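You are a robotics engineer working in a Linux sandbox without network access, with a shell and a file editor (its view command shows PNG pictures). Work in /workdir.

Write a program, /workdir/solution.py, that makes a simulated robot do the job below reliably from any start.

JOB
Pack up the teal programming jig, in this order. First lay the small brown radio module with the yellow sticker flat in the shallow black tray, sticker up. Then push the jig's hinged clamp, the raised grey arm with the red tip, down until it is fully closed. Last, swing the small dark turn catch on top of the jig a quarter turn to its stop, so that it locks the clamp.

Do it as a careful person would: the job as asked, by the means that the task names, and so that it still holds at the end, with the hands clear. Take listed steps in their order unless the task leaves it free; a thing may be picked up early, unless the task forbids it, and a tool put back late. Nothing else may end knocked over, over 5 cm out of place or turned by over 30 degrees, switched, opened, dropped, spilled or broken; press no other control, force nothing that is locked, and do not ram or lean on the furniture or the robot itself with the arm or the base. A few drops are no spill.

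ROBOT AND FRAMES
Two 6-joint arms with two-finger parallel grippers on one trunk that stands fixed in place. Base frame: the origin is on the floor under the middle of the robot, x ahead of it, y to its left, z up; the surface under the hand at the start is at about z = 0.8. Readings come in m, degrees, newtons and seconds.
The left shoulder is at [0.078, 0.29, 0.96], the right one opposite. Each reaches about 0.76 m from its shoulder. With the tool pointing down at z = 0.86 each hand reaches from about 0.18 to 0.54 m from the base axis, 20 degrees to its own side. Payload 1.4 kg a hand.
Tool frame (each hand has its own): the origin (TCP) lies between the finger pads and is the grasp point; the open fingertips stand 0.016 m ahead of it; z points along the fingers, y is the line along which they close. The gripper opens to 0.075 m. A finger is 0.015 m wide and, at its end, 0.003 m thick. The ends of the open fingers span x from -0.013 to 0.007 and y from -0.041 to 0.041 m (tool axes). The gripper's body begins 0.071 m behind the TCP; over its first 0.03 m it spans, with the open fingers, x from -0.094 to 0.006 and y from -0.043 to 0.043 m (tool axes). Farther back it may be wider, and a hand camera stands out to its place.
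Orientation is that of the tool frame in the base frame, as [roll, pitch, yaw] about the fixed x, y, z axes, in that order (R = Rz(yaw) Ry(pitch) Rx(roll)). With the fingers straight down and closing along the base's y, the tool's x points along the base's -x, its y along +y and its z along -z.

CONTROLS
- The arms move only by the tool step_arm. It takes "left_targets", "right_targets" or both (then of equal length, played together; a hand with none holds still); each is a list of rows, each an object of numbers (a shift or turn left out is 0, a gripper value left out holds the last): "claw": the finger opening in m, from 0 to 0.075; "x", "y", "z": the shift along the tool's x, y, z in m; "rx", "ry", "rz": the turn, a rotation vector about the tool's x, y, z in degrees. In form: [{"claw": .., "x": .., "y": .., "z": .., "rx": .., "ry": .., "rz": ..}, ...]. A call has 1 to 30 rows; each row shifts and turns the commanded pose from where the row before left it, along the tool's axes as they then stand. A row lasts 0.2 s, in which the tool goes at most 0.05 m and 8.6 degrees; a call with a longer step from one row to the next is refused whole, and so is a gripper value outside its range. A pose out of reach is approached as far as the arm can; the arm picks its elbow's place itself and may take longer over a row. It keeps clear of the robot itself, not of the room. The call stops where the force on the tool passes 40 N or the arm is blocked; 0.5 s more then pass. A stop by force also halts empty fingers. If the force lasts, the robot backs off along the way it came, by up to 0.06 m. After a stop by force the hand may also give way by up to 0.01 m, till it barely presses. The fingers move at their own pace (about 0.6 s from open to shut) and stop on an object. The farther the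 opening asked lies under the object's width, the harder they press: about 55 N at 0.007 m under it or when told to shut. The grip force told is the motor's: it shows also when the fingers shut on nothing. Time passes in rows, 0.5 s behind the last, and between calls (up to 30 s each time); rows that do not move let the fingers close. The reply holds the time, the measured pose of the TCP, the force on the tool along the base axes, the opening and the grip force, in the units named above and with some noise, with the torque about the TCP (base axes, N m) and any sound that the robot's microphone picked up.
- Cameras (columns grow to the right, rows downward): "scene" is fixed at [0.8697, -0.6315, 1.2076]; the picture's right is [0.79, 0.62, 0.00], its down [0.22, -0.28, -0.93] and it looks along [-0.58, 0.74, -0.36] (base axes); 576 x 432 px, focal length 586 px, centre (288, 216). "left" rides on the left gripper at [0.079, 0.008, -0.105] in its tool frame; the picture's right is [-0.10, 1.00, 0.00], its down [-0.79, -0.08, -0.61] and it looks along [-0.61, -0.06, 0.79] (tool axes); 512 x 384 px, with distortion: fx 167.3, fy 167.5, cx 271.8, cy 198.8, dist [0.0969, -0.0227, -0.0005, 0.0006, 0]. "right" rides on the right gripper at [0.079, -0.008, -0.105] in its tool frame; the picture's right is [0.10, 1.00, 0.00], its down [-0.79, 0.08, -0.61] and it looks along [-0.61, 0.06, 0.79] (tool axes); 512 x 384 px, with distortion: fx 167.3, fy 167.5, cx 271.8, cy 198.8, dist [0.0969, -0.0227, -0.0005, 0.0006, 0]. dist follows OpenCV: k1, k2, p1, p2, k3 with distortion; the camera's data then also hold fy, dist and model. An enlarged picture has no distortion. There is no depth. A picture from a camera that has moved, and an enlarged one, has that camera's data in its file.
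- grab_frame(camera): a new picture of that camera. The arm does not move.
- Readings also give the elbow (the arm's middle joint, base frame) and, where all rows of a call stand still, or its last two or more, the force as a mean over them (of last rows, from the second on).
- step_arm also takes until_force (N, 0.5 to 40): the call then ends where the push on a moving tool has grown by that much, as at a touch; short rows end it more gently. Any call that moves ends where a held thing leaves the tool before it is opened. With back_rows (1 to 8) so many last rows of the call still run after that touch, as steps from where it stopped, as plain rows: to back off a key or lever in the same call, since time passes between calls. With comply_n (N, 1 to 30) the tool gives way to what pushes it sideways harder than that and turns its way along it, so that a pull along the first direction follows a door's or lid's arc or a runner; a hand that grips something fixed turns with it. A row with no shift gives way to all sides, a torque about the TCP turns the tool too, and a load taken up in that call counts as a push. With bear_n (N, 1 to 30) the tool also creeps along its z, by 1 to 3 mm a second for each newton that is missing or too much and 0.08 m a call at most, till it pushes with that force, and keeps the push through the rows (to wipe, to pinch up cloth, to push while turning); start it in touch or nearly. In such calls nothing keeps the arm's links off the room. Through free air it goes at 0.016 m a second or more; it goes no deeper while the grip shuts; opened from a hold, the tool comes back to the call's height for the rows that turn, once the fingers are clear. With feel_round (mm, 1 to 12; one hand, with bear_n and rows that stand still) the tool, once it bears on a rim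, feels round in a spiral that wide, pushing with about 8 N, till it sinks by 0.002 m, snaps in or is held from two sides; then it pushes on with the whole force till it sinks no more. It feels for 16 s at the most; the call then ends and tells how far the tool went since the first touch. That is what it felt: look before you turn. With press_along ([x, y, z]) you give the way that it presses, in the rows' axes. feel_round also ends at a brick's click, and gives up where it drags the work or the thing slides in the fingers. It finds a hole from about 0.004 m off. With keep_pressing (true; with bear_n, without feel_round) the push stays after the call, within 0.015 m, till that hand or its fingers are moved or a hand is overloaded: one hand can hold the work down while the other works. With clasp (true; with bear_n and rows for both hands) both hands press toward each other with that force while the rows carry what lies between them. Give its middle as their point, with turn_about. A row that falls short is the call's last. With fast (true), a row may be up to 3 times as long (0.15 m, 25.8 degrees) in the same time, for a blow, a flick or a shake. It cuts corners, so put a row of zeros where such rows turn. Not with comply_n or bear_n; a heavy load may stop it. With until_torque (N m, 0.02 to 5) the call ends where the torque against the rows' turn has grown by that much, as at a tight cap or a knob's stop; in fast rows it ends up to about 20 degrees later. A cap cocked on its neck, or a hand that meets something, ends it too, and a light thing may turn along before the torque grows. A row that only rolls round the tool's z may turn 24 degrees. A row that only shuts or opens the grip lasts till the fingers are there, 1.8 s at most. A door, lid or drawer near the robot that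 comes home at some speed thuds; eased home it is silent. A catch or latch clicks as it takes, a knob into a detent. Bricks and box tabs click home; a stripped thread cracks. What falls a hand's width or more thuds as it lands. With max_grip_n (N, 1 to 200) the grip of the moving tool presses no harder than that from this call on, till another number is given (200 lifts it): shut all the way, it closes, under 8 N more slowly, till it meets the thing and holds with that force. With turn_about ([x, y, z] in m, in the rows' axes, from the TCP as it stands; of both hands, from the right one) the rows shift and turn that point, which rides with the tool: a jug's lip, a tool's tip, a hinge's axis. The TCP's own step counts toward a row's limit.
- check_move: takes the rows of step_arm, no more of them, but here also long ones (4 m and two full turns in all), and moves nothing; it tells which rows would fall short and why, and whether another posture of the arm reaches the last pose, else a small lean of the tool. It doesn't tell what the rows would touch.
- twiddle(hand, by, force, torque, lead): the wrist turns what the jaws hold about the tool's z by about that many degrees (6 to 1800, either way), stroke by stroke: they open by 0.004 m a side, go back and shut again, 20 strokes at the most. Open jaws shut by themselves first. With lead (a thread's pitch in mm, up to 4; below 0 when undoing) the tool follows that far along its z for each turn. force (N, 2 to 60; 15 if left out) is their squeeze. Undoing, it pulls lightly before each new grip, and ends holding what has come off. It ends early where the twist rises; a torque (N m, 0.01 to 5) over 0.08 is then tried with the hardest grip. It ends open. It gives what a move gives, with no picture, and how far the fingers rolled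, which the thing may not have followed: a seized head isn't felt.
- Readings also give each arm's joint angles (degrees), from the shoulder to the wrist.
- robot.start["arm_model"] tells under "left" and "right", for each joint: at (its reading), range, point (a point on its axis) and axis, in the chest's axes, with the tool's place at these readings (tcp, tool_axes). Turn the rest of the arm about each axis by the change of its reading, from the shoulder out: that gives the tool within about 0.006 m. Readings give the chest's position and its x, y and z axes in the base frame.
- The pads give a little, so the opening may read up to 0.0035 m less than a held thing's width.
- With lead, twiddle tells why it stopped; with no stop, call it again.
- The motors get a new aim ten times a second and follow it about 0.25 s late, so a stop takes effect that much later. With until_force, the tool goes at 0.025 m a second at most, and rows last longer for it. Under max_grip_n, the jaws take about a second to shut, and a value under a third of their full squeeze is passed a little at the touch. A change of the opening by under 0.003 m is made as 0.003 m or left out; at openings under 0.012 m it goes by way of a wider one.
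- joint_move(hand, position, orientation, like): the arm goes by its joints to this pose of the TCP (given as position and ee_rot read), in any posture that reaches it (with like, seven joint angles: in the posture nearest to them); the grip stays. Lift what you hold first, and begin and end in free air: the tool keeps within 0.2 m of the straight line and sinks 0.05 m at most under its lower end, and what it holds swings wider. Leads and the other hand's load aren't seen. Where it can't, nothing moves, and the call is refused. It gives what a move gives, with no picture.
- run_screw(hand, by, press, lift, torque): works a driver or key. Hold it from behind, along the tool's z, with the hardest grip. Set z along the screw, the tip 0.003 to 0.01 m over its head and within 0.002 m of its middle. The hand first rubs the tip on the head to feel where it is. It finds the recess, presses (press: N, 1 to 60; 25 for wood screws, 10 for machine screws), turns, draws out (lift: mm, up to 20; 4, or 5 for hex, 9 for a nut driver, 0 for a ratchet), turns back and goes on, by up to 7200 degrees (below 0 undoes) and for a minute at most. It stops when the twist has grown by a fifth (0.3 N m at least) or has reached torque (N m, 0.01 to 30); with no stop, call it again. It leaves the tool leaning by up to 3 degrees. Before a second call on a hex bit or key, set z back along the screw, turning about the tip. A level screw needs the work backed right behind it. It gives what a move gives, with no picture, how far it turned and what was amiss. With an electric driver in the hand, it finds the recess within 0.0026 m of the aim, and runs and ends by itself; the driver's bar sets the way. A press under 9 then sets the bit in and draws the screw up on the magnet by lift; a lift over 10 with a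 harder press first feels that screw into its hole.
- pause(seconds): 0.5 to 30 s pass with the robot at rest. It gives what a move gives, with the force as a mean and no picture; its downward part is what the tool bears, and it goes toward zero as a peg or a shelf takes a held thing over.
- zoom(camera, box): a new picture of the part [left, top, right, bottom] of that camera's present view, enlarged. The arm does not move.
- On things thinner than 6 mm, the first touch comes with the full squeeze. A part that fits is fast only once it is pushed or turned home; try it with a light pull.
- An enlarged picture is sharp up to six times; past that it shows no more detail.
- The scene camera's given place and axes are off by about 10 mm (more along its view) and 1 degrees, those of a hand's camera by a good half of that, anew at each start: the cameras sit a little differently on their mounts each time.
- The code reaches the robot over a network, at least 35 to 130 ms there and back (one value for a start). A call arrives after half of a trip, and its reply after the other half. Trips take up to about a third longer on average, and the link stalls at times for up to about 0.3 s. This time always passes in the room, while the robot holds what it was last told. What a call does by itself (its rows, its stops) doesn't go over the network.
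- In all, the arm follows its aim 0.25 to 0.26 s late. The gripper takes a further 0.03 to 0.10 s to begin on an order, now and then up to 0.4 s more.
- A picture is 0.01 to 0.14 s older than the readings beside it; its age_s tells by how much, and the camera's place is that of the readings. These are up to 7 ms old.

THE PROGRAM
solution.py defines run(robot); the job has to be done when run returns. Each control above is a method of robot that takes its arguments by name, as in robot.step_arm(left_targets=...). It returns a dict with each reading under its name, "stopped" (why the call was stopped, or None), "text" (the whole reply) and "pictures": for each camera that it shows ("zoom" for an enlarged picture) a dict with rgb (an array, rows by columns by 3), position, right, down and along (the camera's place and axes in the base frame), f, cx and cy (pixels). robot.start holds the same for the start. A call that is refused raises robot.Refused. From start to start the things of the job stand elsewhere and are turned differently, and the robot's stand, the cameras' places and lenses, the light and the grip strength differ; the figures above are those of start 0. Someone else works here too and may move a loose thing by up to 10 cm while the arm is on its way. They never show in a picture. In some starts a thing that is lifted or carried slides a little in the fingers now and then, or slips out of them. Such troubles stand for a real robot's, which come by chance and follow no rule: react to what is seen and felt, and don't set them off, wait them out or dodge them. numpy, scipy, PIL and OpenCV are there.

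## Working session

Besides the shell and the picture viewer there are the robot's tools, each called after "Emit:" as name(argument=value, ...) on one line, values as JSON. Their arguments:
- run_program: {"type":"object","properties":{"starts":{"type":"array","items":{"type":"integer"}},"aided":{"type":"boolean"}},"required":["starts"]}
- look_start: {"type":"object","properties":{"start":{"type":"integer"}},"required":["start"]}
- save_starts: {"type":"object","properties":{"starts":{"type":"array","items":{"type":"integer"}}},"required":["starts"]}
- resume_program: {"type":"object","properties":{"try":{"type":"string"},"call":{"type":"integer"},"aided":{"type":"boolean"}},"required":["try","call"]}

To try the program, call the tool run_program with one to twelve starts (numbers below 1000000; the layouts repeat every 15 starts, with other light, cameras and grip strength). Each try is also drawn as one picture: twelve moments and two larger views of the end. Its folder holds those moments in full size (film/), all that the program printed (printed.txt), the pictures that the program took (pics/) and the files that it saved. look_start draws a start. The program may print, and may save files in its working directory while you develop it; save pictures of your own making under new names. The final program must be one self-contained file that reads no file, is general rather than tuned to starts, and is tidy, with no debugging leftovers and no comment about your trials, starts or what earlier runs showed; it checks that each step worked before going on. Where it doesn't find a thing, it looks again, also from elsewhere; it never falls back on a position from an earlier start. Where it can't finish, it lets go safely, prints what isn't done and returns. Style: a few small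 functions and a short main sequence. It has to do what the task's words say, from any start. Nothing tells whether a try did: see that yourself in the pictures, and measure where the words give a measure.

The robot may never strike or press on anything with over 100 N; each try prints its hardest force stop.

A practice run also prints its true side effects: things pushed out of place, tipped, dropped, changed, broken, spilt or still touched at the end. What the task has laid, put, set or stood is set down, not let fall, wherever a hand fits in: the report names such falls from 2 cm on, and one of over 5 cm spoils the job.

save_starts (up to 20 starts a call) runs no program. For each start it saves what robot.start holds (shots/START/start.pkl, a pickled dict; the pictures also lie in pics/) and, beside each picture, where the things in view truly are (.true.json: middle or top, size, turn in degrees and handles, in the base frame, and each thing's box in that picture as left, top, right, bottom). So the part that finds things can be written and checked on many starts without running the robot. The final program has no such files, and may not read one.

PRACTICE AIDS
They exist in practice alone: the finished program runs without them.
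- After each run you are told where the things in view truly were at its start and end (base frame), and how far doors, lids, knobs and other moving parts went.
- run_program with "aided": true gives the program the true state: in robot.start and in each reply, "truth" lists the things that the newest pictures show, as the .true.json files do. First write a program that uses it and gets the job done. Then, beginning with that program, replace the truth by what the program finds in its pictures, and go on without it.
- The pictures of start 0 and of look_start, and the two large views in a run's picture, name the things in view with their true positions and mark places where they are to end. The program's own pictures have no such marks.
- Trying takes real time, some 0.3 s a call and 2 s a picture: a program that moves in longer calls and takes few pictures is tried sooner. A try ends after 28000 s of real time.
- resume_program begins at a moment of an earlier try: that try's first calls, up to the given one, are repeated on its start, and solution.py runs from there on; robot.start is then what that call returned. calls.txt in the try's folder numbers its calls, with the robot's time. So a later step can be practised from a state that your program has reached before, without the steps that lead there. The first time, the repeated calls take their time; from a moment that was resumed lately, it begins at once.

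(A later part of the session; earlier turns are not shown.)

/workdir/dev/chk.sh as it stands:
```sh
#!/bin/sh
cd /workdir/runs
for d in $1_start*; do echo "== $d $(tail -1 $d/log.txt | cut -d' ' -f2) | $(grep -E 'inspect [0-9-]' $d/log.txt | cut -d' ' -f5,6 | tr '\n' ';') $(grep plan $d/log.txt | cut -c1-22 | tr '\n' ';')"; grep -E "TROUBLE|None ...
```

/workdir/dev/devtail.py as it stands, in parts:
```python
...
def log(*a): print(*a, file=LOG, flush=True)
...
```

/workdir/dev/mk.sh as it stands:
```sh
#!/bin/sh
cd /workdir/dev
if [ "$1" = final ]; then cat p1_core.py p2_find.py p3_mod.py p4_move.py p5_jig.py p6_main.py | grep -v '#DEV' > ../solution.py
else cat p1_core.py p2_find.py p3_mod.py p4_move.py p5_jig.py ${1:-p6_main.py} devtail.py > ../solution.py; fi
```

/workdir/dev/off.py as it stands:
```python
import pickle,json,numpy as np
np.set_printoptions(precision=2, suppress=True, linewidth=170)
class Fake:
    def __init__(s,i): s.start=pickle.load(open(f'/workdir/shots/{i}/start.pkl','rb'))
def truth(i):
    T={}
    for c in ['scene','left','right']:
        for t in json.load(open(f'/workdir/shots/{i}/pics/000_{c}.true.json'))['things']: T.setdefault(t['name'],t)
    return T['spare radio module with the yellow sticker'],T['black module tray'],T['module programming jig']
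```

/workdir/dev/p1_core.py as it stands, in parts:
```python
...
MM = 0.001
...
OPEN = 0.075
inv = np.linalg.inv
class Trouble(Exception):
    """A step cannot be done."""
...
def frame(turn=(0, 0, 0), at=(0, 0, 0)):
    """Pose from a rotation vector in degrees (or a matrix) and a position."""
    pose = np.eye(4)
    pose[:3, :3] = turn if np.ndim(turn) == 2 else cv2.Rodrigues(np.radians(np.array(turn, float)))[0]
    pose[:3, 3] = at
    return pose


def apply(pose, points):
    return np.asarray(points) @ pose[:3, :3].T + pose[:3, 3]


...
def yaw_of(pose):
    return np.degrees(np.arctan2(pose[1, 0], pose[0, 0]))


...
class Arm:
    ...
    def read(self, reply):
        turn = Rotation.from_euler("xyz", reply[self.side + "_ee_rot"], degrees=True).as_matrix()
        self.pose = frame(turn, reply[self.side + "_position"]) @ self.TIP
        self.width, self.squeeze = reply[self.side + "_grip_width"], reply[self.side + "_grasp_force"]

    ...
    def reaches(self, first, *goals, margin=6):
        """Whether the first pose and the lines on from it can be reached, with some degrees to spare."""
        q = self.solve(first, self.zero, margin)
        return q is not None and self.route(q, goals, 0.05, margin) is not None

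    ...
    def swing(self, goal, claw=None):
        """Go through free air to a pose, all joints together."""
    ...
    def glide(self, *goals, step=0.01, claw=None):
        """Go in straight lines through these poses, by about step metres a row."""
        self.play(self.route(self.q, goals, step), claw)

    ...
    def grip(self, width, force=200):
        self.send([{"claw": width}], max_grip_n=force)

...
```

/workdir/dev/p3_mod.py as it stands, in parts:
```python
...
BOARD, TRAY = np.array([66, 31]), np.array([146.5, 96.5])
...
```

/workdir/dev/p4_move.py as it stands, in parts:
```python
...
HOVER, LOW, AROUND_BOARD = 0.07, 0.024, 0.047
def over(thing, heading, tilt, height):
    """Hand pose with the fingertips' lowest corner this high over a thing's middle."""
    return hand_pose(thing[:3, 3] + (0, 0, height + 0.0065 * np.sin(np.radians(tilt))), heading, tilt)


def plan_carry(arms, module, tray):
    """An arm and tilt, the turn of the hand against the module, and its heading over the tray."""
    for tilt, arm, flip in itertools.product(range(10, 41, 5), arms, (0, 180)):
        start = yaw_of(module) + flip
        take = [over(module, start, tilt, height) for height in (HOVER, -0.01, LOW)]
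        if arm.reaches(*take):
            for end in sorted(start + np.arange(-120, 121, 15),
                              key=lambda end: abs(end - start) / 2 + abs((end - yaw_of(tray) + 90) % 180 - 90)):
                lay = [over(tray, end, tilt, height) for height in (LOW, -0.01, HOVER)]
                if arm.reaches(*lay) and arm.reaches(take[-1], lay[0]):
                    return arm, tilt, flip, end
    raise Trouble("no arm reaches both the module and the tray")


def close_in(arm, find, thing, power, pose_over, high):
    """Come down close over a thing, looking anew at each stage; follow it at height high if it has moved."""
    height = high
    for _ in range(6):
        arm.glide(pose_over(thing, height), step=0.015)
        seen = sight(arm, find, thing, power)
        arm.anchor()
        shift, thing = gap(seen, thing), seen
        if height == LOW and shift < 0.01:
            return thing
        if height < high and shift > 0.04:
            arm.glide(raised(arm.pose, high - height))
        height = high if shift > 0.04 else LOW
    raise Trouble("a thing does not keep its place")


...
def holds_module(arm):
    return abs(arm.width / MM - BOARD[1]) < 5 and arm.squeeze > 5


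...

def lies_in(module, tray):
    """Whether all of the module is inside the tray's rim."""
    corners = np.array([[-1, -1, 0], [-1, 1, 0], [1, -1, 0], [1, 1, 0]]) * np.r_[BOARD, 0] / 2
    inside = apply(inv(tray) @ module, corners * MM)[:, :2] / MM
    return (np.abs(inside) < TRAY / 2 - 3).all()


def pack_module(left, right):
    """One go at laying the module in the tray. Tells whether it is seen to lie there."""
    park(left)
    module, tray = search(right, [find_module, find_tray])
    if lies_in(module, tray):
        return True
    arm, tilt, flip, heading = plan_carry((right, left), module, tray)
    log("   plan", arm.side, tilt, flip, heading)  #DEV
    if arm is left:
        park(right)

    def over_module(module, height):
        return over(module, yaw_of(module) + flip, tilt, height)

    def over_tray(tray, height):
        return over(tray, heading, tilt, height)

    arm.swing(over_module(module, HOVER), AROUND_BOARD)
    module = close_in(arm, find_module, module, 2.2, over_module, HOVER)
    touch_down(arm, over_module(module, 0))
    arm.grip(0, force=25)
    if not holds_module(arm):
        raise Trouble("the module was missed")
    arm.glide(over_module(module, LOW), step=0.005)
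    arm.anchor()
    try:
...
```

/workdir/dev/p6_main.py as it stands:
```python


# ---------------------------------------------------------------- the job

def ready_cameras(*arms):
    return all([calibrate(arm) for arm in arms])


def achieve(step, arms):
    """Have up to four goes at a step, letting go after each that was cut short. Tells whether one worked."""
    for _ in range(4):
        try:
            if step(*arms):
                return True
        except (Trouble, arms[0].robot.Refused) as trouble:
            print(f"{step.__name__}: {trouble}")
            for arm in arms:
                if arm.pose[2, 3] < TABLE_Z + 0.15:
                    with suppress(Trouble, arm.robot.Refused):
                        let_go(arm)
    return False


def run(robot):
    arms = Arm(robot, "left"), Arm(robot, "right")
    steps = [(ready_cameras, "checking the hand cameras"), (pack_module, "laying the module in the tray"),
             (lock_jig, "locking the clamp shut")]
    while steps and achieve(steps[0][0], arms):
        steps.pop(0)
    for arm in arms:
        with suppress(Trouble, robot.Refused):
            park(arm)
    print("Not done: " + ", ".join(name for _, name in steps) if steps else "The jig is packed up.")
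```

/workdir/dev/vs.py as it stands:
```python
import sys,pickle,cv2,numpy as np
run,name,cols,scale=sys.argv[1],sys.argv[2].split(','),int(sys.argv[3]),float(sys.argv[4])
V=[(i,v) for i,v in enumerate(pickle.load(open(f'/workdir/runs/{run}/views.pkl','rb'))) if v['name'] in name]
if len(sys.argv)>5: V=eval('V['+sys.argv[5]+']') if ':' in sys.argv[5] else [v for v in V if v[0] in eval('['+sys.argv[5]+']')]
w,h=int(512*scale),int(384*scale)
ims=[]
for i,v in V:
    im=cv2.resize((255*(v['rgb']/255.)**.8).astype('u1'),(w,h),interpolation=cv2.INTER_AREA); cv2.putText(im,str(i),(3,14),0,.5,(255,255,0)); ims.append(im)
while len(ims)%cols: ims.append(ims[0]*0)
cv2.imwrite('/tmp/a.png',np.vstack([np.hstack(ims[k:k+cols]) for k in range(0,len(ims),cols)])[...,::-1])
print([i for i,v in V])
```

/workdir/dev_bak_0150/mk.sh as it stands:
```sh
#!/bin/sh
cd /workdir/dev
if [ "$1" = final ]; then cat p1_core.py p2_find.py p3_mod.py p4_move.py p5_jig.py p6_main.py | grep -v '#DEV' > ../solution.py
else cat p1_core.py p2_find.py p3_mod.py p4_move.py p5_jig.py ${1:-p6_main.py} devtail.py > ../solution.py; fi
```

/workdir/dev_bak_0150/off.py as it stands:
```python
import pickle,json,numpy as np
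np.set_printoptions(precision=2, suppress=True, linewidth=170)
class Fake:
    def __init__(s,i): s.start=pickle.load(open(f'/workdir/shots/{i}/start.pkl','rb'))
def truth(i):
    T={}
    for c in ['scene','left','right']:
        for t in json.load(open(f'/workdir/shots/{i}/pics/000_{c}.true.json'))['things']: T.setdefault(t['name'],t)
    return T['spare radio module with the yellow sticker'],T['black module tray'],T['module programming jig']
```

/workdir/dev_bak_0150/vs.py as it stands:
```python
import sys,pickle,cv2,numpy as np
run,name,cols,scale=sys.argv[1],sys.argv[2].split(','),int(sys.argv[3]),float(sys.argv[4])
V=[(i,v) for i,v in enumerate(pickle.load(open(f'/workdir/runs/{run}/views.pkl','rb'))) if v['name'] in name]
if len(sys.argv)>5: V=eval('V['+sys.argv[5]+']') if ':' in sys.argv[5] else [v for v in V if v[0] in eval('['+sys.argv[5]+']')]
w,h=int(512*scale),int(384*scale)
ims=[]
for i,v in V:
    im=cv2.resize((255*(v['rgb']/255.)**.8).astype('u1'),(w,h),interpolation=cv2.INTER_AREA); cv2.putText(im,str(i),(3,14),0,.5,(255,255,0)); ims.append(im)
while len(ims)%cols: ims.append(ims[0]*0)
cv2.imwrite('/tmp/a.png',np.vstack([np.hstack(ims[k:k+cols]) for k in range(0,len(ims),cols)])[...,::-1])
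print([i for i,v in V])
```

View /workdir/runs/017_start8/film.png

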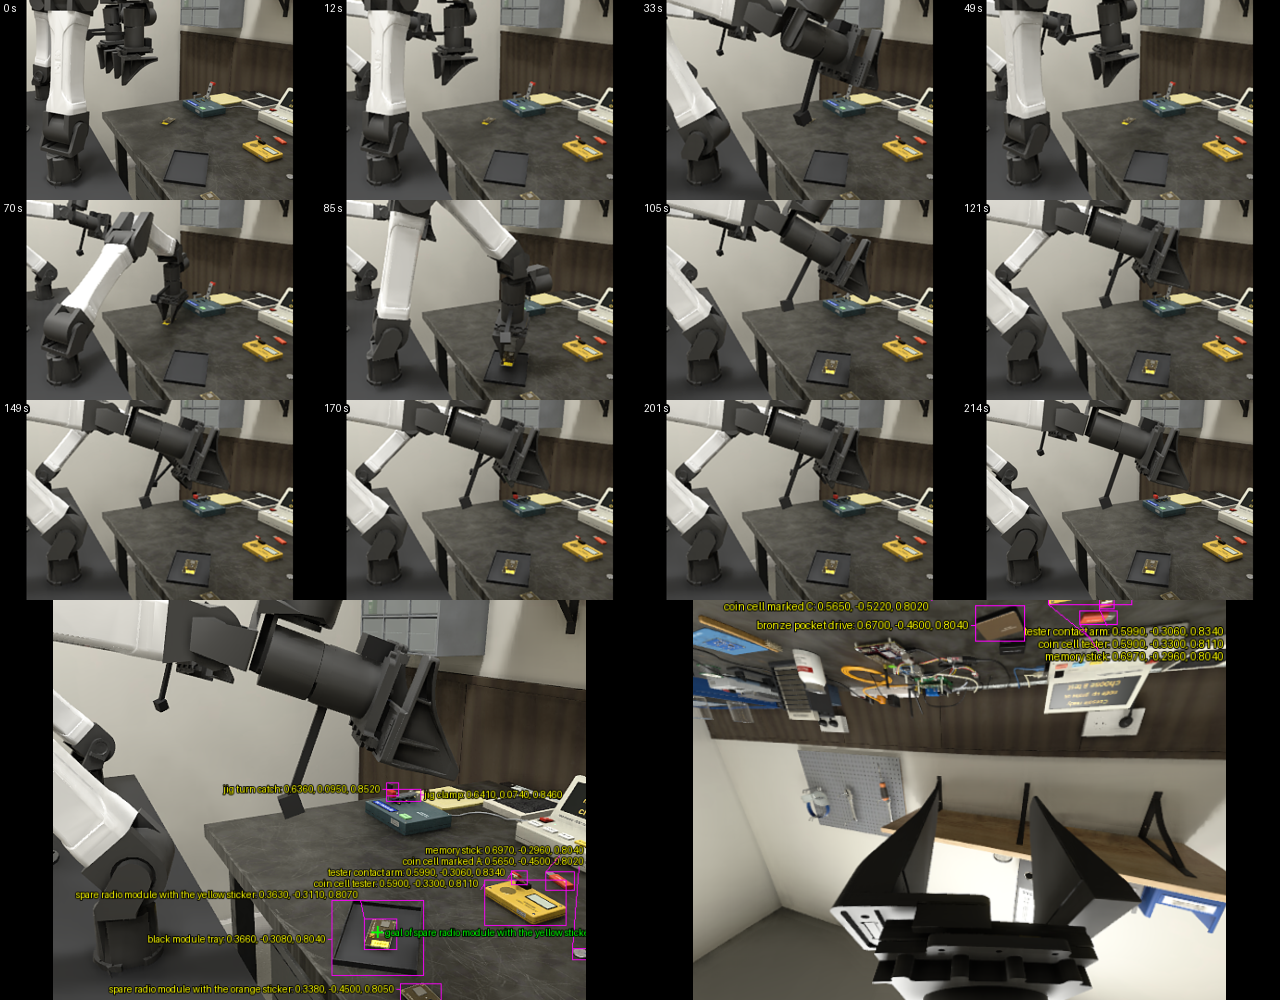

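```bash
cd /workdir/dev; cp p6_main.py e9.py; cat >> e9.py <<'EOF'


_close_in, FIRST = close_in, [True]
def close_in(arm, find, thing, power, pose_over, high):
    thing = _close_in(arm, find, thing, power, pose_over, high)
    if power == 1.3 and FIRST:
        FIRST.pop()
        k = int(abs(arm.robot.start["left_position"][0] * 1e4 + arm.robot.start["right_position"][1] * 1e4)) % 6
        off = [(73, 0), (0, 48), (58, 25), (88, 0), (0, -38), (0, -58)][k]
        log("   TEST DROP", k, off)
        arm.glide(pose_over(thing @ frame(at=(off[0] * MM, off[1] * MM, 0)), LOW))
        arm.grip(0.045)
        arm.grip(0)
        raise Trouble("test drop")
    return thing
def lock_jig(left, right):
    return True
EOF
./mk.sh e9.py
```

```text
(no output)
```

Emit:
run_program(starts=[0,1,2,3,10,13])

```text
start 0: the program ran to its end; ended at 115 s after 51 calls; force stops 0; side effects: none; picture: runs/018_start0/film.png
truly, at the start (base frame, m): spare radio module with the yellow sticker middle [0.43, 0.002, 0.805], turned -5.0 degrees; black module tray middle [0.371, -0.191, 0.804], turned 60.0 degrees; jig clamp middle [0.646, 0.074, 0.881], turned to 105.0 degrees (shut 0.0, open 105.0); jig turn catch middle [0.593, 0.102, 0.852], turned to 90.0 degrees (shut 0.0, open 90.0); START key middle [0.554, -0.008, 0.83], slid to -0.0 (shut 0.0, open 0.002); spare radio module with the orange sticker middle [0.39, -0.359, 0.805], turned -90.0 degrees; module programming jig middle [0.59, 0.04, 0.823], turned -90.0 degrees; tester contact arm middle [0.549, -0.306, 0.834], turned to -40.0 degrees (shut -40.0, open 0.0); coin cell tester middle [0.54, -0.33, 0.811], turned -90.0 degrees; spare radio module with the blue sticker middle [0.39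, -0.459, 0.805], turned -90.0 degrees
truly, at the end (base frame, m): spare radio module with the yellow sticker middle [0.366, -0.195, 0.807], turned -17.0 degrees; black module tray middle [0.371, -0.191, 0.804], turned 60.0 degrees; jig clamp middle [0.646, 0.074, 0.881], turned to 105.0 degrees (shut 0.0, open 105.0); jig turn catch middle [0.593, 0.102, 0.852], turned to 90.0 degrees (shut 0.0, open 90.0); spare radio module with the orange sticker middle [0.39, -0.359, 0.805], turned -90.0 degrees; spare radio module with the blue sticker middle [0.39, -0.459, 0.805], turned -90.0 degrees; coin cell marked A middle [0.515, -0.45, 0.802], turned 30.0 degrees; tester contact arm middle [0.549, -0.306, 0.834], turned to -40.0 degrees (shut -40.0, open 0.0); coin cell marked B middle [0.503, -0.486, 0.802], turned 30.0 degrees; coin cell tester middle [0.54, -0.33, 0.811], turned -90.0 degrees; coin cell marked C middle [0.515, -0.522, 0.802], turned 30.0 degrees; bronze pocket drive middle [0.62, -0.46, 0.804], turned -78.0 degrees; memory stick middle [0.647, -0.296, 0.804], turned -11.0 degrees; black card reader middle [0.693, -0.444, 0.807], turned -98.0 degrees; HALT key middle [0.728, -0.335, 0.84], slid to -0.0 (shut 0.0, open 0.002); SAVE key middle [0.728, -0.301, 0.84], slid to -0.0 (shut 0.0, open 0.002)
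truly, parts that move: jig clamp turns from 0 (shut) to 105 (open) degrees: 105 at the start, 105 to 105 on the way, 105 at the end; jig turn catch turns from 0 (shut) to 90 (open) degrees: 90 at the start, 90 to 90 on the way, 90 at the end; START key slides from 0 (shut) to 2 (open) mm: -0 at the start, -0 to -0 on the way, -0 at the end; tester contact arm turns from -40 (shut) to 0 (open) degrees: -40 at the start, -40 to -40 on the way, -40 at the end; FLASH key slides from 0 (shut) to 2 (open) mm: -0 at the start, -0 to -0 on the way, -0 at the end; LOG key slides from 0 (shut) to 2 (open) mm: -0 at the start, -0 to -0 on the way, -0 at the end; HALT key slides from 0 (shut) to 2 (open) mm: -0 at the start, -0 to -0 on the way, -0 at the end; SAVE key slides from 0 (shut) to 2 (open) mm: -0 at the start, -0 to -0 on the way, -0 at the end
pack_module: the right arm was stopped (stopped in row 1 (right hand): the held thing left the tool; the commanded pose is now the measured one)
The jig is packed up.

start 1: the program ran to its end; ended at 270 s after 122 calls; force stops 0; side effects: none; picture: runs/018_start1/film.png
truly, at the start (base frame, m): spare radio module with the yellow sticker middle [0.361, -0.007, 0.805], turned 51.0 degrees; black module tray middle [0.363, -0.244, 0.804], turned 9.0 degrees; jig clamp middle [0.696, 0.024, 0.881], turned to 105.0 degrees (shut 0.0, open 105.0); jig turn catch middle [0.643, 0.052, 0.852], turned to 90.0 degrees (shut 0.0, open 90.0); START key middle [0.604, -0.058, 0.83], slid to -0.0 (shut 0.0, open 0.002); module programming jig middle [0.64, -0.01, 0.823], turned -90.0 degrees
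truly, at the end (base frame, m): spare radio module with the yellow sticker middle [0.389, -0.242, 0.807], turned 100.0 degrees; black module tray middle [0.357, -0.248, 0.804], turned 10.0 degrees; jig clamp middle [0.696, 0.024, 0.881], turned to 105.0 degrees (shut 0.0, open 105.0); jig turn catch middle [0.643, 0.052, 0.852], turned to 90.0 degrees (shut 0.0, open 90.0); spare radio module with the orange sticker middle [0.305, -0.5, 0.805], turned -90.0 degrees; tester contact arm middle [0.599, -0.356, 0.834], turned to -40.0 degrees (shut -40.0, open 0.0); coin cell tester middle [0.59, -0.38, 0.811], turned -90.0 degrees; bronze pocket drive middle [0.67, -0.51, 0.804], turned -78.0 degrees; memory stick middle [0.697, -0.346, 0.804], turned -11.0 degrees
truly, parts that move: jig clamp turns from 0 (shut) to 105 (open) degrees: 105 at the start, 105 to 105 on the way, 105 at the end; jig turn catch turns from 0 (shut) to 90 (open) degrees: 90 at the start, 90 to 90 on the way, 90 at the end; START key slides from 0 (shut) to 2 (open) mm: -0 at the start, -0 to -0 on the way, -0 at the end; tester contact arm turns from -40 (shut) to 0 (open) degrees: -40 at the start, -40 to -40 on the way, -40 at the end; top drawer unit drawer slides from 0 (shut) to 455 (open) mm: 0 at the start, 0 to 0 on the way, 0 at the end; PING key slides from 0 (shut) to 2 (open) mm: -0 at the start, -0 to -0 on the way, -0 at the end; LOG key slides from 0 (shut) to 2 (open) mm: -0 at the start, -0 to -0 on the way, -0 at the end; METER key slides from 0 (shut) to 2 (open) mm: -0 at the start, -0 to -0 on the way, -0 at the end
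pack_module: a thing is no longer where it was
pack_module: test drop
pack_module: a thing is no longer where it was
pack_module: a thing is no longer where it was
Not done: laying the module in the tray, locking the clamp shut

start 2: the program ran to its end; ended at 160 s after 77 calls; force stops 0; side effects: none; picture: runs/018_start2/film.png
truly, at the start (base frame, m): spare radio module with the yellow sticker middle [0.27, 0.006, 0.805], turned 72.0 degrees; black module tray middle [0.423, -0.27, 0.804], turned 6.0 degrees; jig clamp middle [0.646, 0.024, 0.881], turned to 105.0 degrees (shut 0.0, open 105.0); jig turn catch middle [0.593, 0.052, 0.852], turned to 90.0 degrees (shut 0.0, open 90.0); START key middle [0.554, -0.058, 0.83], slid to -0.0 (shut 0.0, open 0.002); module programming jig middle [0.59, -0.01, 0.823], turned -90.0 degrees; tester contact arm middle [0.549, -0.356, 0.834], turned to -40.0 degrees (shut -40.0, open 0.0)
truly, at the end (base frame, m): spare radio module with the yellow sticker middle [0.422, -0.272, 0.807], turned 93.0 degrees; black module tray middle [0.421, -0.27, 0.804], turned 5.0 degrees; jig clamp middle [0.646, 0.024, 0.881], turned to 105.0 degrees (shut 0.0, open 105.0); jig turn catch middle [0.593, 0.052, 0.852], turned to 90.0 degrees (shut 0.0, open 90.0); spare radio module with the orange sticker middle [0.317, -0.5, 0.805], turned -90.0 degrees; tester contact arm middle [0.549, -0.356, 0.834], turned to -40.0 degrees (shut -40.0, open 0.0); coin cell tester middle [0.54, -0.38, 0.811], turned -90.0 degrees; coin cell marked A middle [0.515, -0.5, 0.802], turned 30.0 degrees; spare radio module with the blue sticker middle [0.317, -0.6, 0.805], turned -90.0 degrees; coin cell marked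 B middle [0.503, -0.536, 0.802], turned 30.0 degrees; coin cell marked C middle [0.515, -0.572, 0.802], turned 30.0 degrees; bronze pocket drive middle [0.62, -0.51, 0.804], turned -78.0 degrees; memory stick middle [0.647, -0.346, 0.804], turned -11.0 degrees; HALT key middle [0.728, -0.385, 0.84], slid to -0.0 (shut 0.0, open 0.002); black card reader middle [0.693, -0.495, 0.807], turned -98.0 degrees; SAVE key middle [0.728, -0.351, 0.84], slid to -0.0 (shut 0.0, open 0.002)
truly, parts that move: jig clamp turns from 0 (shut) to 105 (open) degrees: 105 at the start, 105 to 105 on the way, 105 at the end; jig turn catch turns from 0 (shut) to 90 (open) degrees: 90 at the start, 90 to 90 on the way, 90 at the end; START key slides from 0 (shut) to 2 (open) mm: -0 at the start, -0 to -0 on the way, -0 at the end; tester contact arm turns from -40 (shut) to 0 (open) degrees: -40 at the start, -40 to -40 on the way, -40 at the end; LOG key slides from 0 (shut) to 2 (open) mm: -0 at the start, -0 to -0 on the way, -0 at the end; METER key slides from 0 (shut) to 2 (open) mm: -0 at the start, -0 to -0 on the way, -0 at the end; PING key slides from 0 (shut) to 2 (open) mm: -0 at the start, -0 to -0 on the way, -0 at the end; FLASH key slides from 0 (shut) to 2 (open) mm: -0 at the start, -0 to -0 on the way, -0 at the end
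pack_module: test drop
The jig is packed up.

start 3: the program ran to its end; ended at 140 s after 68 calls; force stops 0; side effects: none; picture: runs/018_start3/film.png
truly, at the start (base frame, m): spare radio module with the yellow sticker middle [0.373, -0.061, 0.805], turned 180.0 degrees; black module tray middle [0.375, -0.19, 0.804], turned -12.0 degrees; jig clamp middle [0.646, 0.074, 0.881], turned to 105.0 degrees (shut 0.0, open 105.0); jig turn catch middle [0.593, 0.102, 0.852], turned to 90.0 degrees (shut 0.0, open 90.0); START key middle [0.554, -0.008, 0.83], slid to -0.0 (shut 0.0, open 0.002); tester contact arm middle [0.549, -0.306, 0.834], turned to -40.0 degrees (shut -40.0, open 0.0); coin cell tester middle [0.54, -0.33, 0.811], turned -90.0 degrees; spare radio module with the orange sticker middle [0.28, -0.45, 0.805], turned -90.0 degrees; module programming jig middle [0.59, 0.04, 0.823], turned -90.0 degrees; coin cell marked A middle [0.515, -0.45, 0.802], turned 30.0 degrees; memory stick middle [0.647, -0.296, 0.804], turned -11.0 degrees
truly, at the end (base frame, m): spare radio module with the yellow sticker middle [0.368, -0.191, 0.807], turned -101.0 degrees; black module tray middle [0.372, -0.19, 0.804], turned -12.0 degrees; jig clamp middle [0.646, 0.074, 0.881], turned to 105.0 degrees (shut 0.0, open 105.0); jig turn catch middle [0.593, 0.102, 0.852], turned to 90.0 degrees (shut 0.0, open 90.0); coin cell marked A middle [0.515, -0.45, 0.802], turned 30.0 degrees; tester contact arm middle [0.549, -0.306, 0.834], turned to -40.0 degrees (shut -40.0, open 0.0); coin cell marked B middle [0.503, -0.486, 0.802], turned 30.0 degrees; coin cell tester middle [0.54, -0.33, 0.811], turned -90.0 degrees; coin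 cell marked C middle [0.515, -0.522, 0.802], turned 30.0 degrees; bronze pocket drive middle [0.62, -0.46, 0.804], turned -78.0 degrees; memory stick middle [0.647, -0.296, 0.804], turned -11.0 degrees; black card reader middle [0.693, -0.445, 0.807], turned -98.0 degrees; HALT key middle [0.728, -0.335, 0.84], slid to -0.0 (shut 0.0, open 0.002); SAVE key middle [0.728, -0.301, 0.84], slid to -0.0 (shut 0.0, open 0.002)
truly, parts that move: jig clamp turns from 0 (shut) to 105 (open) degrees: 105 at the start, 105 to 105 on the way, 105 at the end; jig turn catch turns from 0 (shut) to 90 (open) degrees: 90 at the start, 90 to 90 on the way, 90 at the end; START key slides from 0 (shut) to 2 (open) mm: -0 at the start, -0 to -0 on the way, -0 at the end; tester contact arm turns from -40 (shut) to 0 (open) degrees: -40 at the start, -40 to -40 on the way, -40 at the end; SAVE key slides from 0 (shut) to 2 (open) mm: -0 at the start, -0 to -0 on the way, -0 at the end; FLASH key slides from 0 (shut) to 2 (open) mm: -0 at the start, -0 to -0 on the way, -0 at the end; HALT key slides from 0 (shut) to 2 (open) mm: -0 at the start, -0 to -0 on the way, -0 at the end; LOG key slides from 0 (shut) to 2 (open) mm: -0 at the start, -0 to -0 on the way, -0 at the end
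pack_module: test drop
The jig is packed up.

start 10: the program ran to its end; ended at 150 s after 70 calls; force stops 0; side effects: none; picture: runs/018_start10/film.png
truly, at the start (base frame, m): spare radio module with the yellow sticker middle [0.429, -0.068, 0.805], turned -129.0 degrees; black module tray middle [0.358, -0.225, 0.804], turned -152.0 degrees; jig clamp middle [0.696, 0.024, 0.881], turned to 105.0 degrees (shut 0.0, open 105.0); jig turn catch middle [0.643, 0.052, 0.852], turned to 90.0 degrees (shut 0.0, open 90.0); START key middle [0.604, -0.058, 0.83], slid to -0.0 (shut 0.0, open 0.002); spare radio module with the orange sticker middle [0.282, -0.5, 0.805], turned -90.0 degrees; tester contact arm middle [0.599, -0.356, 0.834], turned to -40.0 degrees (shut -40.0, open 0.0); coin cell tester middle [0.59, -0.38, 0.811], turned -90.0 degrees; module programming jig middle [0.64, -0.01, 0.823], turned -90.0 degrees
truly, at the end (base frame, m): spare radio module with the yellow sticker middle [0.352, -0.227, 0.807], turned -72.0 degrees; black module tray middle [0.355, -0.226, 0.804], turned -152.0 degrees; jig clamp middle [0.696, 0.024, 0.881], turned to 105.0 degrees (shut 0.0, open 105.0); jig turn catch middle [0.643, 0.052, 0.852], turned to 90.0 degrees (shut 0.0, open 90.0); tester contact arm middle [0.599, -0.356, 0.834], turned to -40.0 degrees (shut -40.0, open 0.0); spare radio module with the blue sticker middle [0.282, -0.6, 0.805], turned -90.0 degrees; coin cell tester middle [0.59, -0.38, 0.811], turned -90.0 degrees; coin cell marked A middle [0.565, -0.5, 0.802], turned 30.0 degrees; coin cell marked B middle [0.553, -0.536, 0.802], turned 30.0 degrees; coin cell marked C middle [0.565, -0.572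, 0.802], turned 30.0 degrees; bronze pocket drive middle [0.67, -0.51, 0.804], turned -78.0 degrees; memory stick middle [0.697, -0.346, 0.804], turned -11.0 degrees
truly, parts that move: jig clamp turns from 0 (shut) to 105 (open) degrees: 105 at the start, 105 to 105 on the way, 105 at the end; jig turn catch turns from 0 (shut) to 90 (open) degrees: 90 at the start, 90 to 90 on the way, 90 at the end; START key slides from 0 (shut) to 2 (open) mm: -0 at the start, -0 to -0 on the way, -0 at the end; tester contact arm turns from -40 (shut) to 0 (open) degrees: -40 at the start, -40 to -40 on the way, -40 at the end; PING key slides from 0 (shut) to 2 (open) mm: -0 at the start, -0 to -0 on the way, -0 at the end; LOG key slides from 0 (shut) to 2 (open) mm: -0 at the start, -0 to -0 on the way, -0 at the end; console power switch turns from -12 (shut) to 12 (open) degrees: 12 at the start, 12 to 12 on the way, 12 at the end; METER key slides from 0 (shut) to 2 (open) mm: -0 at the start, -0 to -0 on the way, -0 at the end
pack_module: test drop
The jig is packed up.

start 13: the program ran to its end; ended at 145 s after 76 calls; force stops 0; side effects: none; picture: runs/018_start13/film.png
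truly, at the start (base frame, m): spare radio module with the yellow sticker middle [0.377, 0.055, 0.805], turned 30.0 degrees; black module tray middle [0.393, -0.291, 0.804], turned 111.0 degrees; jig clamp middle [0.646, 0.074, 0.881], turned to 105.0 degrees (shut 0.0, open 105.0); jig turn catch middle [0.593, 0.102, 0.852], turned to 90.0 degrees (shut 0.0, open 90.0); START key middle [0.554, -0.008, 0.83], slid to -0.0 (shut 0.0, open 0.002); tester contact arm middle [0.549, -0.306, 0.834], turned to -40.0 degrees (shut -40.0, open 0.0); coin cell tester middle [0.54, -0.33, 0.811], turned -90.0 degrees; module programming jig middle [0.59, 0.04, 0.823], turned -90.0 degrees; spare radio module with the orange sticker middle [0.421, -0.45, 0.805], turned -90.0 degrees; coin cell marked A middle [0.515, -0.45, 0.802], turned 30.0 degrees; memory stick middle [0.647, -0.296, 0.804], turned -11.0 degrees; coin cell marked B middle [0.503, -0.486, 0.802], turned 30.0 degrees
truly, at the end (base frame, m): spare radio module with the yellow sticker middle [0.398, -0.294, 0.807], turned 31.0 degrees; black module tray middle [0.394, -0.293, 0.804], turned 111.0 degrees; jig clamp middle [0.646, 0.074, 0.881], turned to 105.0 degrees (shut 0.0, open 105.0); jig turn catch middle [0.593, 0.102, 0.852], turned to 90.0 degrees (shut 0.0, open 90.0); spare radio module with the orange sticker middle [0.421, -0.45, 0.805], turned -90.0 degrees; coin cell marked A middle [0.515, -0.45, 0.802], turned 30.0 degrees; tester contact arm middle [0.549, -0.306, 0.834], turned to -40.0 degrees (shut -40.0, open 0.0); coin cell marked B middle [0.503, -0.486, 0.802], turned 30.0 degrees; coin cell tester middle [0.54, -0.33, 0.811], turned -90.0 degrees; coin cell marked C middle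 [0.515, -0.522, 0.802], turned 30.0 degrees; bronze pocket drive middle [0.62, -0.46, 0.804], turned -78.0 degrees; memory stick middle [0.647, -0.296, 0.804], turned -11.0 degrees; black card reader middle [0.693, -0.445, 0.807], turned -98.0 degrees; HALT key middle [0.728, -0.335, 0.84], slid to -0.0 (shut 0.0, open 0.002); SAVE key middle [0.728, -0.301, 0.84], slid to -0.0 (shut 0.0, open 0.002); FLASH key middle [0.728, -0.267, 0.84], slid to -0.0 (shut 0.0, open 0.002)
truly, parts that move: jig clamp turns from 0 (shut) to 105 (open) degrees: 105 at the start, 105 to 105 on the way, 105 at the end; jig turn catch turns from 0 (shut) to 90 (open) degrees: 90 at the start, 90 to 90 on the way, 90 at the end; START key slides from 0 (shut) to 2 (open) mm: -0 at the start, -0 to -0 on the way, -0 at the end; tester contact arm turns from -40 (shut) to 0 (open) degrees: -40 at the start, -40 to -40 on the way, -40 at the end; SAVE key slides from 0 (shut) to 2 (open) mm: -0 at the start, -0 to -0 on the way, -0 at the end; FLASH key slides from 0 (shut) to 2 (open) mm: -0 at the start, -0 to -0 on the way, -0 at the end; HALT key slides from 0 (shut) to 2 (open) mm: -0 at the start, -0 to -0 on the way, -0 at the end; METER key slides from 0 (shut) to 2 (open) mm: -0 at the start, -0 to -0 on the way, -0 at the end
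pack_module: test drop
The jig is packed up.
```

```bash
cd /workdir/dev; ./chk.sh 018; grep TEST ../runs/018*/log.txt; grep -vE "park|search" ../runs/018_start1/log.txt | cut -c1-130 | sed -n '1,110p' | grep -vE "touch_down|let_go"
```

```text
== 018_start0 115s |     plan right 10 0 -24;
   find_module #2 None
   find_module #5 None
   TROUBLE the right arm was stopped (stopped in row 1 (right hand): the held thing left the tool; the commanded pose is now the measured one)
   !! the right arm was stopped (stopped in row 1 (right hand): the held thing left the tool; the commanded pose is now the measured one) bow: [0.158, -0.2651, 1.2101] | right joints allow a turn about the tool's z of: [
 93s r pack_module/close_in n6 at [ 366.6 -184.2  830.1] err [56.6 -9.2  6.1] F [ 0.2  0.1 -0.5] w 0.0 stopped in row 1 (right hand): the held thing left the tool; the commanded pose is now the measured one
== 018_start1 270s |     plan right 10 0 94.;   plan right 10 0 97.;   plan right 10 0 99.;   plan right 10 0 98.;
   find_module #4 None
   find_module #5 None
   TROUBLE a thing is no longer where it was
   TROUBLE test drop
   find_tray #14 None
   find_tray #15 None
   TROUBLE a thing is no longer where it was
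   find_tray #19 None
   find_tray #20 None
   TROUBLE a thing is no longer where it was
== 018_start10 150s |     plan right 10 180 1;   plan right 10 0 -70;
   TROUBLE test drop
== 018_start13 145s |     plan right 10 0 31.;   plan right 10 0 31.;
   TROUBLE test drop
== 018_start2 160s |     plan right 10 0 84.;   plan right 10 0 85.;
   TROUBLE test drop
== 018_start3 140s |     plan right 10 180 7;   plan right 10 180 7;
   TROUBLE test drop
../runs/018_start0/log.txt:   TEST DROP 2 (58, 25)
../runs/018_start1/log.txt:   TEST DROP 4 (0, -38)
../runs/018_start10/log.txt:   TEST DROP 1 (0, 48)
../runs/018_start13/log.txt:   TEST DROP 4 (0, -38)
../runs/018_start2/log.txt:   TEST DROP 1 (0, 48)
../runs/018_start3/log.txt:   TEST DROP 3 (88, 0)
   find_module #2 [356.1 -13.9 798.5] tilt [-0.1  1.8] yaw 50
   find_tray #2 [ 352.4 -245.2  801.9] tilt [1.9 1.1] yaw 98
   plan right 10 0 94.80344770499849
 54s r achieve/pack_module n23 at [356.1 -14.2 869.7] err [ 0.1 -0.3 -1.4] F [-5.1 -4.  -1.4] w 47.0
 55s r close_in/close_in n1 at [356.1 -14.2 869.7] err [ 0.1 -0.3 -1.4] F [-4.  -3.7 -0.2] w 47.0
   find_module #3 [357.9 -13.1 803.6] tilt [-0.2  4.8] yaw 50
 58s r close_in/close_in n3 at [357.3 -11.4 829.9] err [-0.7  1.7  1.2] F [ 1.  -0.3  1.3] w 47.0
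   find_module #4 None
   find_module #5 None
   TROUBLE a thing is no longer where it was
   find_module #6 [340.3  30.2 800.9] tilt [-0.   2.2] yaw 53
   find_tray #6 [ 352.5 -246.6  802.3] tilt [2.  1.6] yaw 98
   plan right 10 0 97.53235263079281
 79s r achieve/pack_module n25 at [339.5  29.6 868.9] err [-0.8 -0.7 -2.2] F [-5.  -5.8 -0.3] w 47.0
 80s r close_in/close_in n1 at [339.5  29.7 869. ] err [-0.8 -0.6 -2.1] F [-3.3 -4.2 -0.7] w 47.0
   find_module #7 [340.9  34.3 804.5] tilt [-0.1  4.6] yaw 53
 84s r close_in/close_in n3 at [340.6  34.6 829.5] err [-0.3  0.4 -0.1] F [3.  4.4 1.5] w 47.0
   find_module #8 [341.5  35.5 802.7] tilt [-0.3  3.9] yaw 53
 92s r pack_module/grip n1 at [339.   39.4 802.2] err [-2.6  3.8  6.3] F [-1.1 -1.7  3.5] w 30.5
 94s r achieve/pack_module n7 at [339.8  38.9 828.8] err [-1.7  3.3  1. ] F [ 1.6  2.7 -2.8] w 30.5
 100s r close_in/close_in n30 at [ 349.7 -176.8  830.1] err [ 0.4 -1.6  2. ] F [ 5.4  3.1 -0.7] w 30.5
 103s r close_in/close_in n10 at [ 353.  -247.5  830. ] err [ 0.5 -0.9  2.2] F [ 2.5  1.9 -0.4] w 30.5
   find_tray #9 [ 362.8 -248.8  795.3] tilt [ 1.5 -0.8] yaw 98
 106s r close_in/close_in n2 at [ 359.1 -248.8  817.5] err [-3.7 -0.1 -2.9] F [-3.8 -0.3  0.7] w 30.5
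   find_tray #10 [ 363.4 -248.1  795.1] tilt [ 1.1 -0.2] yaw 98
   TEST DROP 4 (0, -38)
 110s r pack_module/close_in n5 at [ 400.  -241.8  819.5] err [-1.  1. -0.] F [-4.1 -0.4 -0.6] w 30.5
 111s r close_in/grip n1 at [ 400.1 -241.8  819.5] err [-0.9  1.1 -0. ] F [-3.3  0.4  0.4] w 45.5
 112s r close_in/grip n1 at [ 400.1 -241.7  819.5] err [-0.9  1.1 -0. ] F [-4.8 -0.3  0.1] w 0.0
   TROUBLE test drop
   find_module #11 [ 385.9 -243.7  802.2] tilt [-0.2 -0.4] yaw 99
   find_tray #11 [ 352.2 -244.8  803.7] tilt [1.6 0.6] yaw 98
   plan right 10 0 99.41249259095851
 142s r achieve/pack_module n30 at [ 331.3 -196.   949.4] err [ 0.1 -0.8 -0.5] F [-0.6  1.7  1.9] w 47.0
 148s r achieve/pack_module n30 at [ 368.9 -233.8  894.7] err [-0.6 -1.4 -1.6] F [1.  1.4 0.6] w 47.0
 152s r achieve/pack_module n14 at [ 385.8 -243.9  870.4] err [-0.1 -0.2 -0.7] F [ 0.  -0.7  1.1] w 47.0
 152s r close_in/close_in n1 at [ 385.7 -243.9  870.3] err [-0.2 -0.2 -0.8] F [-0.5 -0.1  1.8] w 47.0
   find_module #12 [ 394.1 -245.5  803.2] tilt [-0.4  3.9] yaw 99
 156s r close_in/close_in n3 at [ 392.6 -244.7  829.2] err [-1.5  0.8  0.9] F [-0.5  0.9  1.4] w 47.0
   find_module #13 [ 395.1 -244.8  801.9] tilt [-0.  3.] yaw 99
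 168s r pack_module/grip n1 at [ 395.3 -242.6  801.5] err [0.2 2.2 6.5] F [-0.9 -0.1  5.9] w 32.3
 170s r achieve/pack_module n7 at [ 393.7 -242.6  828.5] err [-1.3  2.2  1.5] F [-1.9 -1.2 -3.9] w 32.3
 172s r close_in/close_in n6 at [ 354.3 -245.8  828.9] err [ 2.1 -1.1  1.9] F [ 7.1 -0.1 -1.1] w 32.3
   find_tray #14 None
   find_tray #15 None
   TROUBLE a thing is no longer where it was
 178s r achieve/pack_module n5 at [ 394.2 -245.7  825.6] err [-0.9 -0.9 -1.4] F [-3.6  0.7 -0.9] w 32.3
   find_module #16 [ 383.4 -248.1  801.5] tilt [-0.4 -0.4] yaw 99
   find_tray #16 [ 348.8 -248.6  804. ] tilt [2.  1.5] yaw 98
   plan right 10 0 98.86915898444053
 214s r achieve/pack_module n30 at [ 331.  -198.2  951.5] err [ 0.4 -1.3  1.7] F [2.5 1.8 2.9] w 47.0
 221s r achieve/pack_module n30 at [ 368.  -236.   896.7] err [ 0.3 -0.1  0.5] F [-2.8 -0.4  0.8] w 47.0
 224s r achieve/pack_module n14 at [ 383.3 -249.8  871.8] err [-0.2 -1.7  0.7] F [-0.3 -0.2  1.3] w 47.0
 225s r close_in/close_in n1 at [ 383.3 -249.8  871.8] err [-0.2 -1.7  0.7] F [0.2 1.7 2.5] w 47.0
   find_module #17 [ 391.6 -249.6  803.4] tilt [-0.4  3.8] yaw 98
 230s r close_in/close_in n6 at [ 390.2 -248.7  830.1] err [-1.4  0.9  1.5] F [-2.7  1.1  2. ] w 47.0
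   find_module #18 [ 392.3 -248.6  801.8] tilt [-0.  3.] yaw 98
 242s r pack_module/grip n1 at [ 393.5 -247.3  801.9] err [1.2 1.3 7. ] F [2.2 0.4 5.8] w 32.3
 244s r achieve/pack_module n7 at [ 391.5 -246.9  827.4] err [-0.8  1.7  0.5] F [-0.6 -1.  -4.9] w 32.3
 246s r close_in/close_in n6 at [ 347.9 -249.5  828.3] err [-0.8 -0.9  1.4] F [ 3.8 -0.3 -2.6] w 32.3
   find_tray #19 None
   find_tray #20 None
   TROUBLE a thing is no longer where it was
 251s r achieve/pack_module n5 at [ 391.1 -247.8  824.9] err [-1.2  0.9 -2. ] F [-4.  -0.7  0.1] w 32.3
```

```bash
cd /workdir/dev; python vs.py 018_start1 left,right 3 0.6 5 12 13 14 15 16 2>&1 | tail -2; python - <<'EOF'
from off import *
print(truth(1)[0]); print(truth(1)[1])
EOF
```

```text
[5]
{'name': 'spare radio module with the yellow sticker', 'centre': [0.361, -0.007, 0.805], 'size': [0.066, 0.031, 0.009], 'yaw': 51.0, 'tilt': 0, 'foot_top_z': [0.8, 0.809], 'box': [275, 251, 318, 265]}
{'name': 'black module tray', 'centre': [0.363, -0.244, 0.804], 'size': [0.1, 0.15, 0.008], 'yaw': 9.0, 'tilt': 0, 'foot_top_z': [0.8, 0.808], 'box': [148, 287, 268, 358]}
```

View /tmp/a.png

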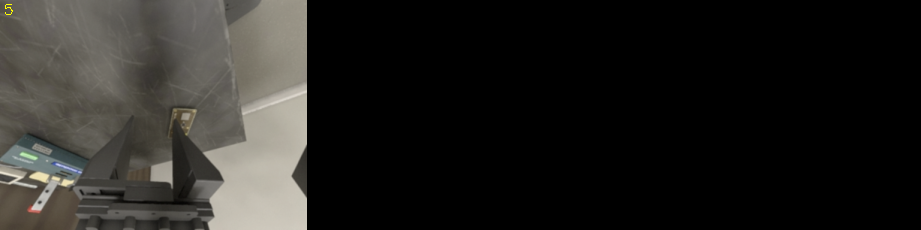

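```bash
cd /workdir/dev; python vs.py 018_start1 left,right 2 0.8 13,14,15,16 2>&1 | tail -2
```

```text
[13, 14, 15, 16]
```

View /tmp/a.png

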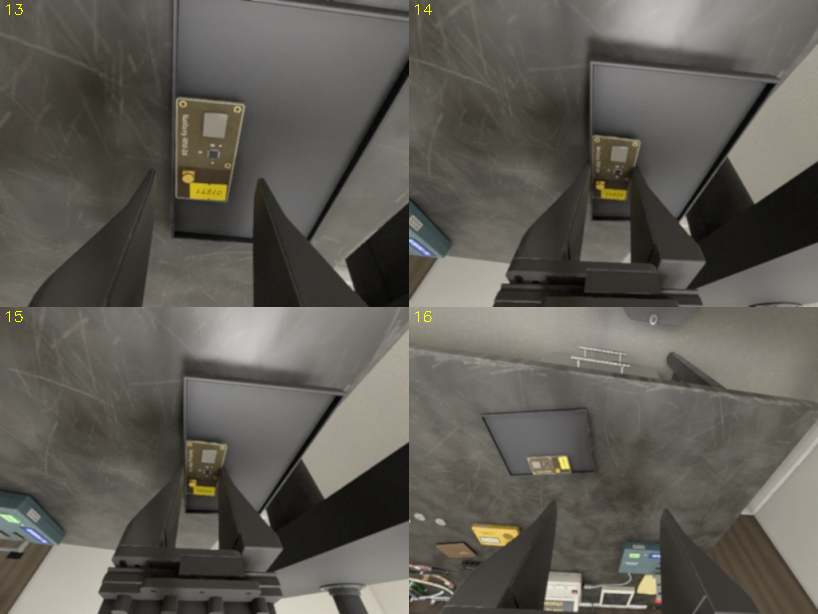

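```bash
cd /workdir/dev; python - <<'EOF'
def sub(fn, a, b):
    s = open(fn).read(); assert s.count(a) == 1, (fn, a, s.count(a)); open(fn, "w").write(s.replace(a, b))
s = open("p4_move.py").read()
sub("p4_move.py", s[s.index("def lies_in"):s.index("def pack_module")], "")
sub("p4_move.py", '''def plan_carry(arms, module, tray):
    """An arm and tilt, the turn of the hand against the module, and its heading over the tray."""
    for tilt, arm, flip in itertools.product(range(10, 41, 5), arms, (0, 180)):
''', '''def inside(module, tray, points, margin):
    """Which of these points (x, y in mm, in the module's frame) are inside the tray's rim by that margin."""
    places = apply(inv(tray) @ module, np.c_[points, np.zeros(len(points))] * MM)[:, :2] / MM
    return (np.abs(places) < TRAY / 2 - margin).all(1)


def lies_in(module, tray):
    return inside(module, tray, BOARD / 2 * [[-1, -1], [-1, 1], [1, -1], [1, 1]], 3).all()


def plan_carry(arms, module, tray):
    """An arm and tilt, the turn of the hand against the module, and its heading over the tray."""
    near, far = (inside(module, tray, [[0, -side], [0, side]], 0) for side in (10, 29))
    flips = (0, 180) if (near == far).all() else (90, 270)  # by its ends where the rim runs beside it
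    for tilt, arm, flip in itertools.product(range(10, 41, 5), arms, flips):
''')
sub("p4_move.py", '''            for end in sorted(start + np.arange(-120, 121, 15),
                              key=lambda end: abs(end - start) / 2 + abs((end - yaw_of(tray) + 90) % 180 - 90)):
                lay = [over(tray, end, tilt, height) for height in (LOW, -0.01, HOVER)]
                if arm.reaches(*lay) and arm.reaches(take[-1], lay[0]):
                    return arm, tilt, flip, end
''', '''            askew = yaw_of(module) - yaw_of(tray)
            for turn in sorted(range(-120, 121, 15), key=lambda t: abs(t) / 2 + abs((askew + t + 90) % 180 - 90)):
                lay = [over(tray, start + turn, tilt, height) for height in (LOW, -0.01, HOVER)]
                if arm.reaches(*lay) and arm.reaches(take[-1], lay[0]):
                    return arm, tilt, flip, start + turn
''')
sub("p4_move.py", "return abs(arm.width / MM - BOARD[1]) < 5 and arm.squeeze > 5", "return np.abs(arm.width / MM - BOARD).min() < 5 and arm.squeeze > 5")
sub("p4_move.py", "arm.swing(over_module(module, HOVER), AROUND_BOARD)", "arm.swing(over_module(module, HOVER), OPEN if flip % 180 else AROUND_BOARD)")
sub("p6_main.py", "up to four goes", "up to six goes")
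sub("p6_main.py", "for _ in range(4):", "for _ in range(6):")
s = open("e9.py").read()
t = open("p6_main.py").read() + s[s.index("\n\n_close_in"):]
t = t.replace("[(73, 0), (0, 48), (58, 25), (88, 0), (0, -38), (0, -58)][k]", "[(0, 66), (0, -66), (0, 36), (0, 64), (0, -38), (0, -58)][k]")
open("e9.py", "w").write(t)
EOF
./mk.sh e9.py
```

```text
(no output)
```

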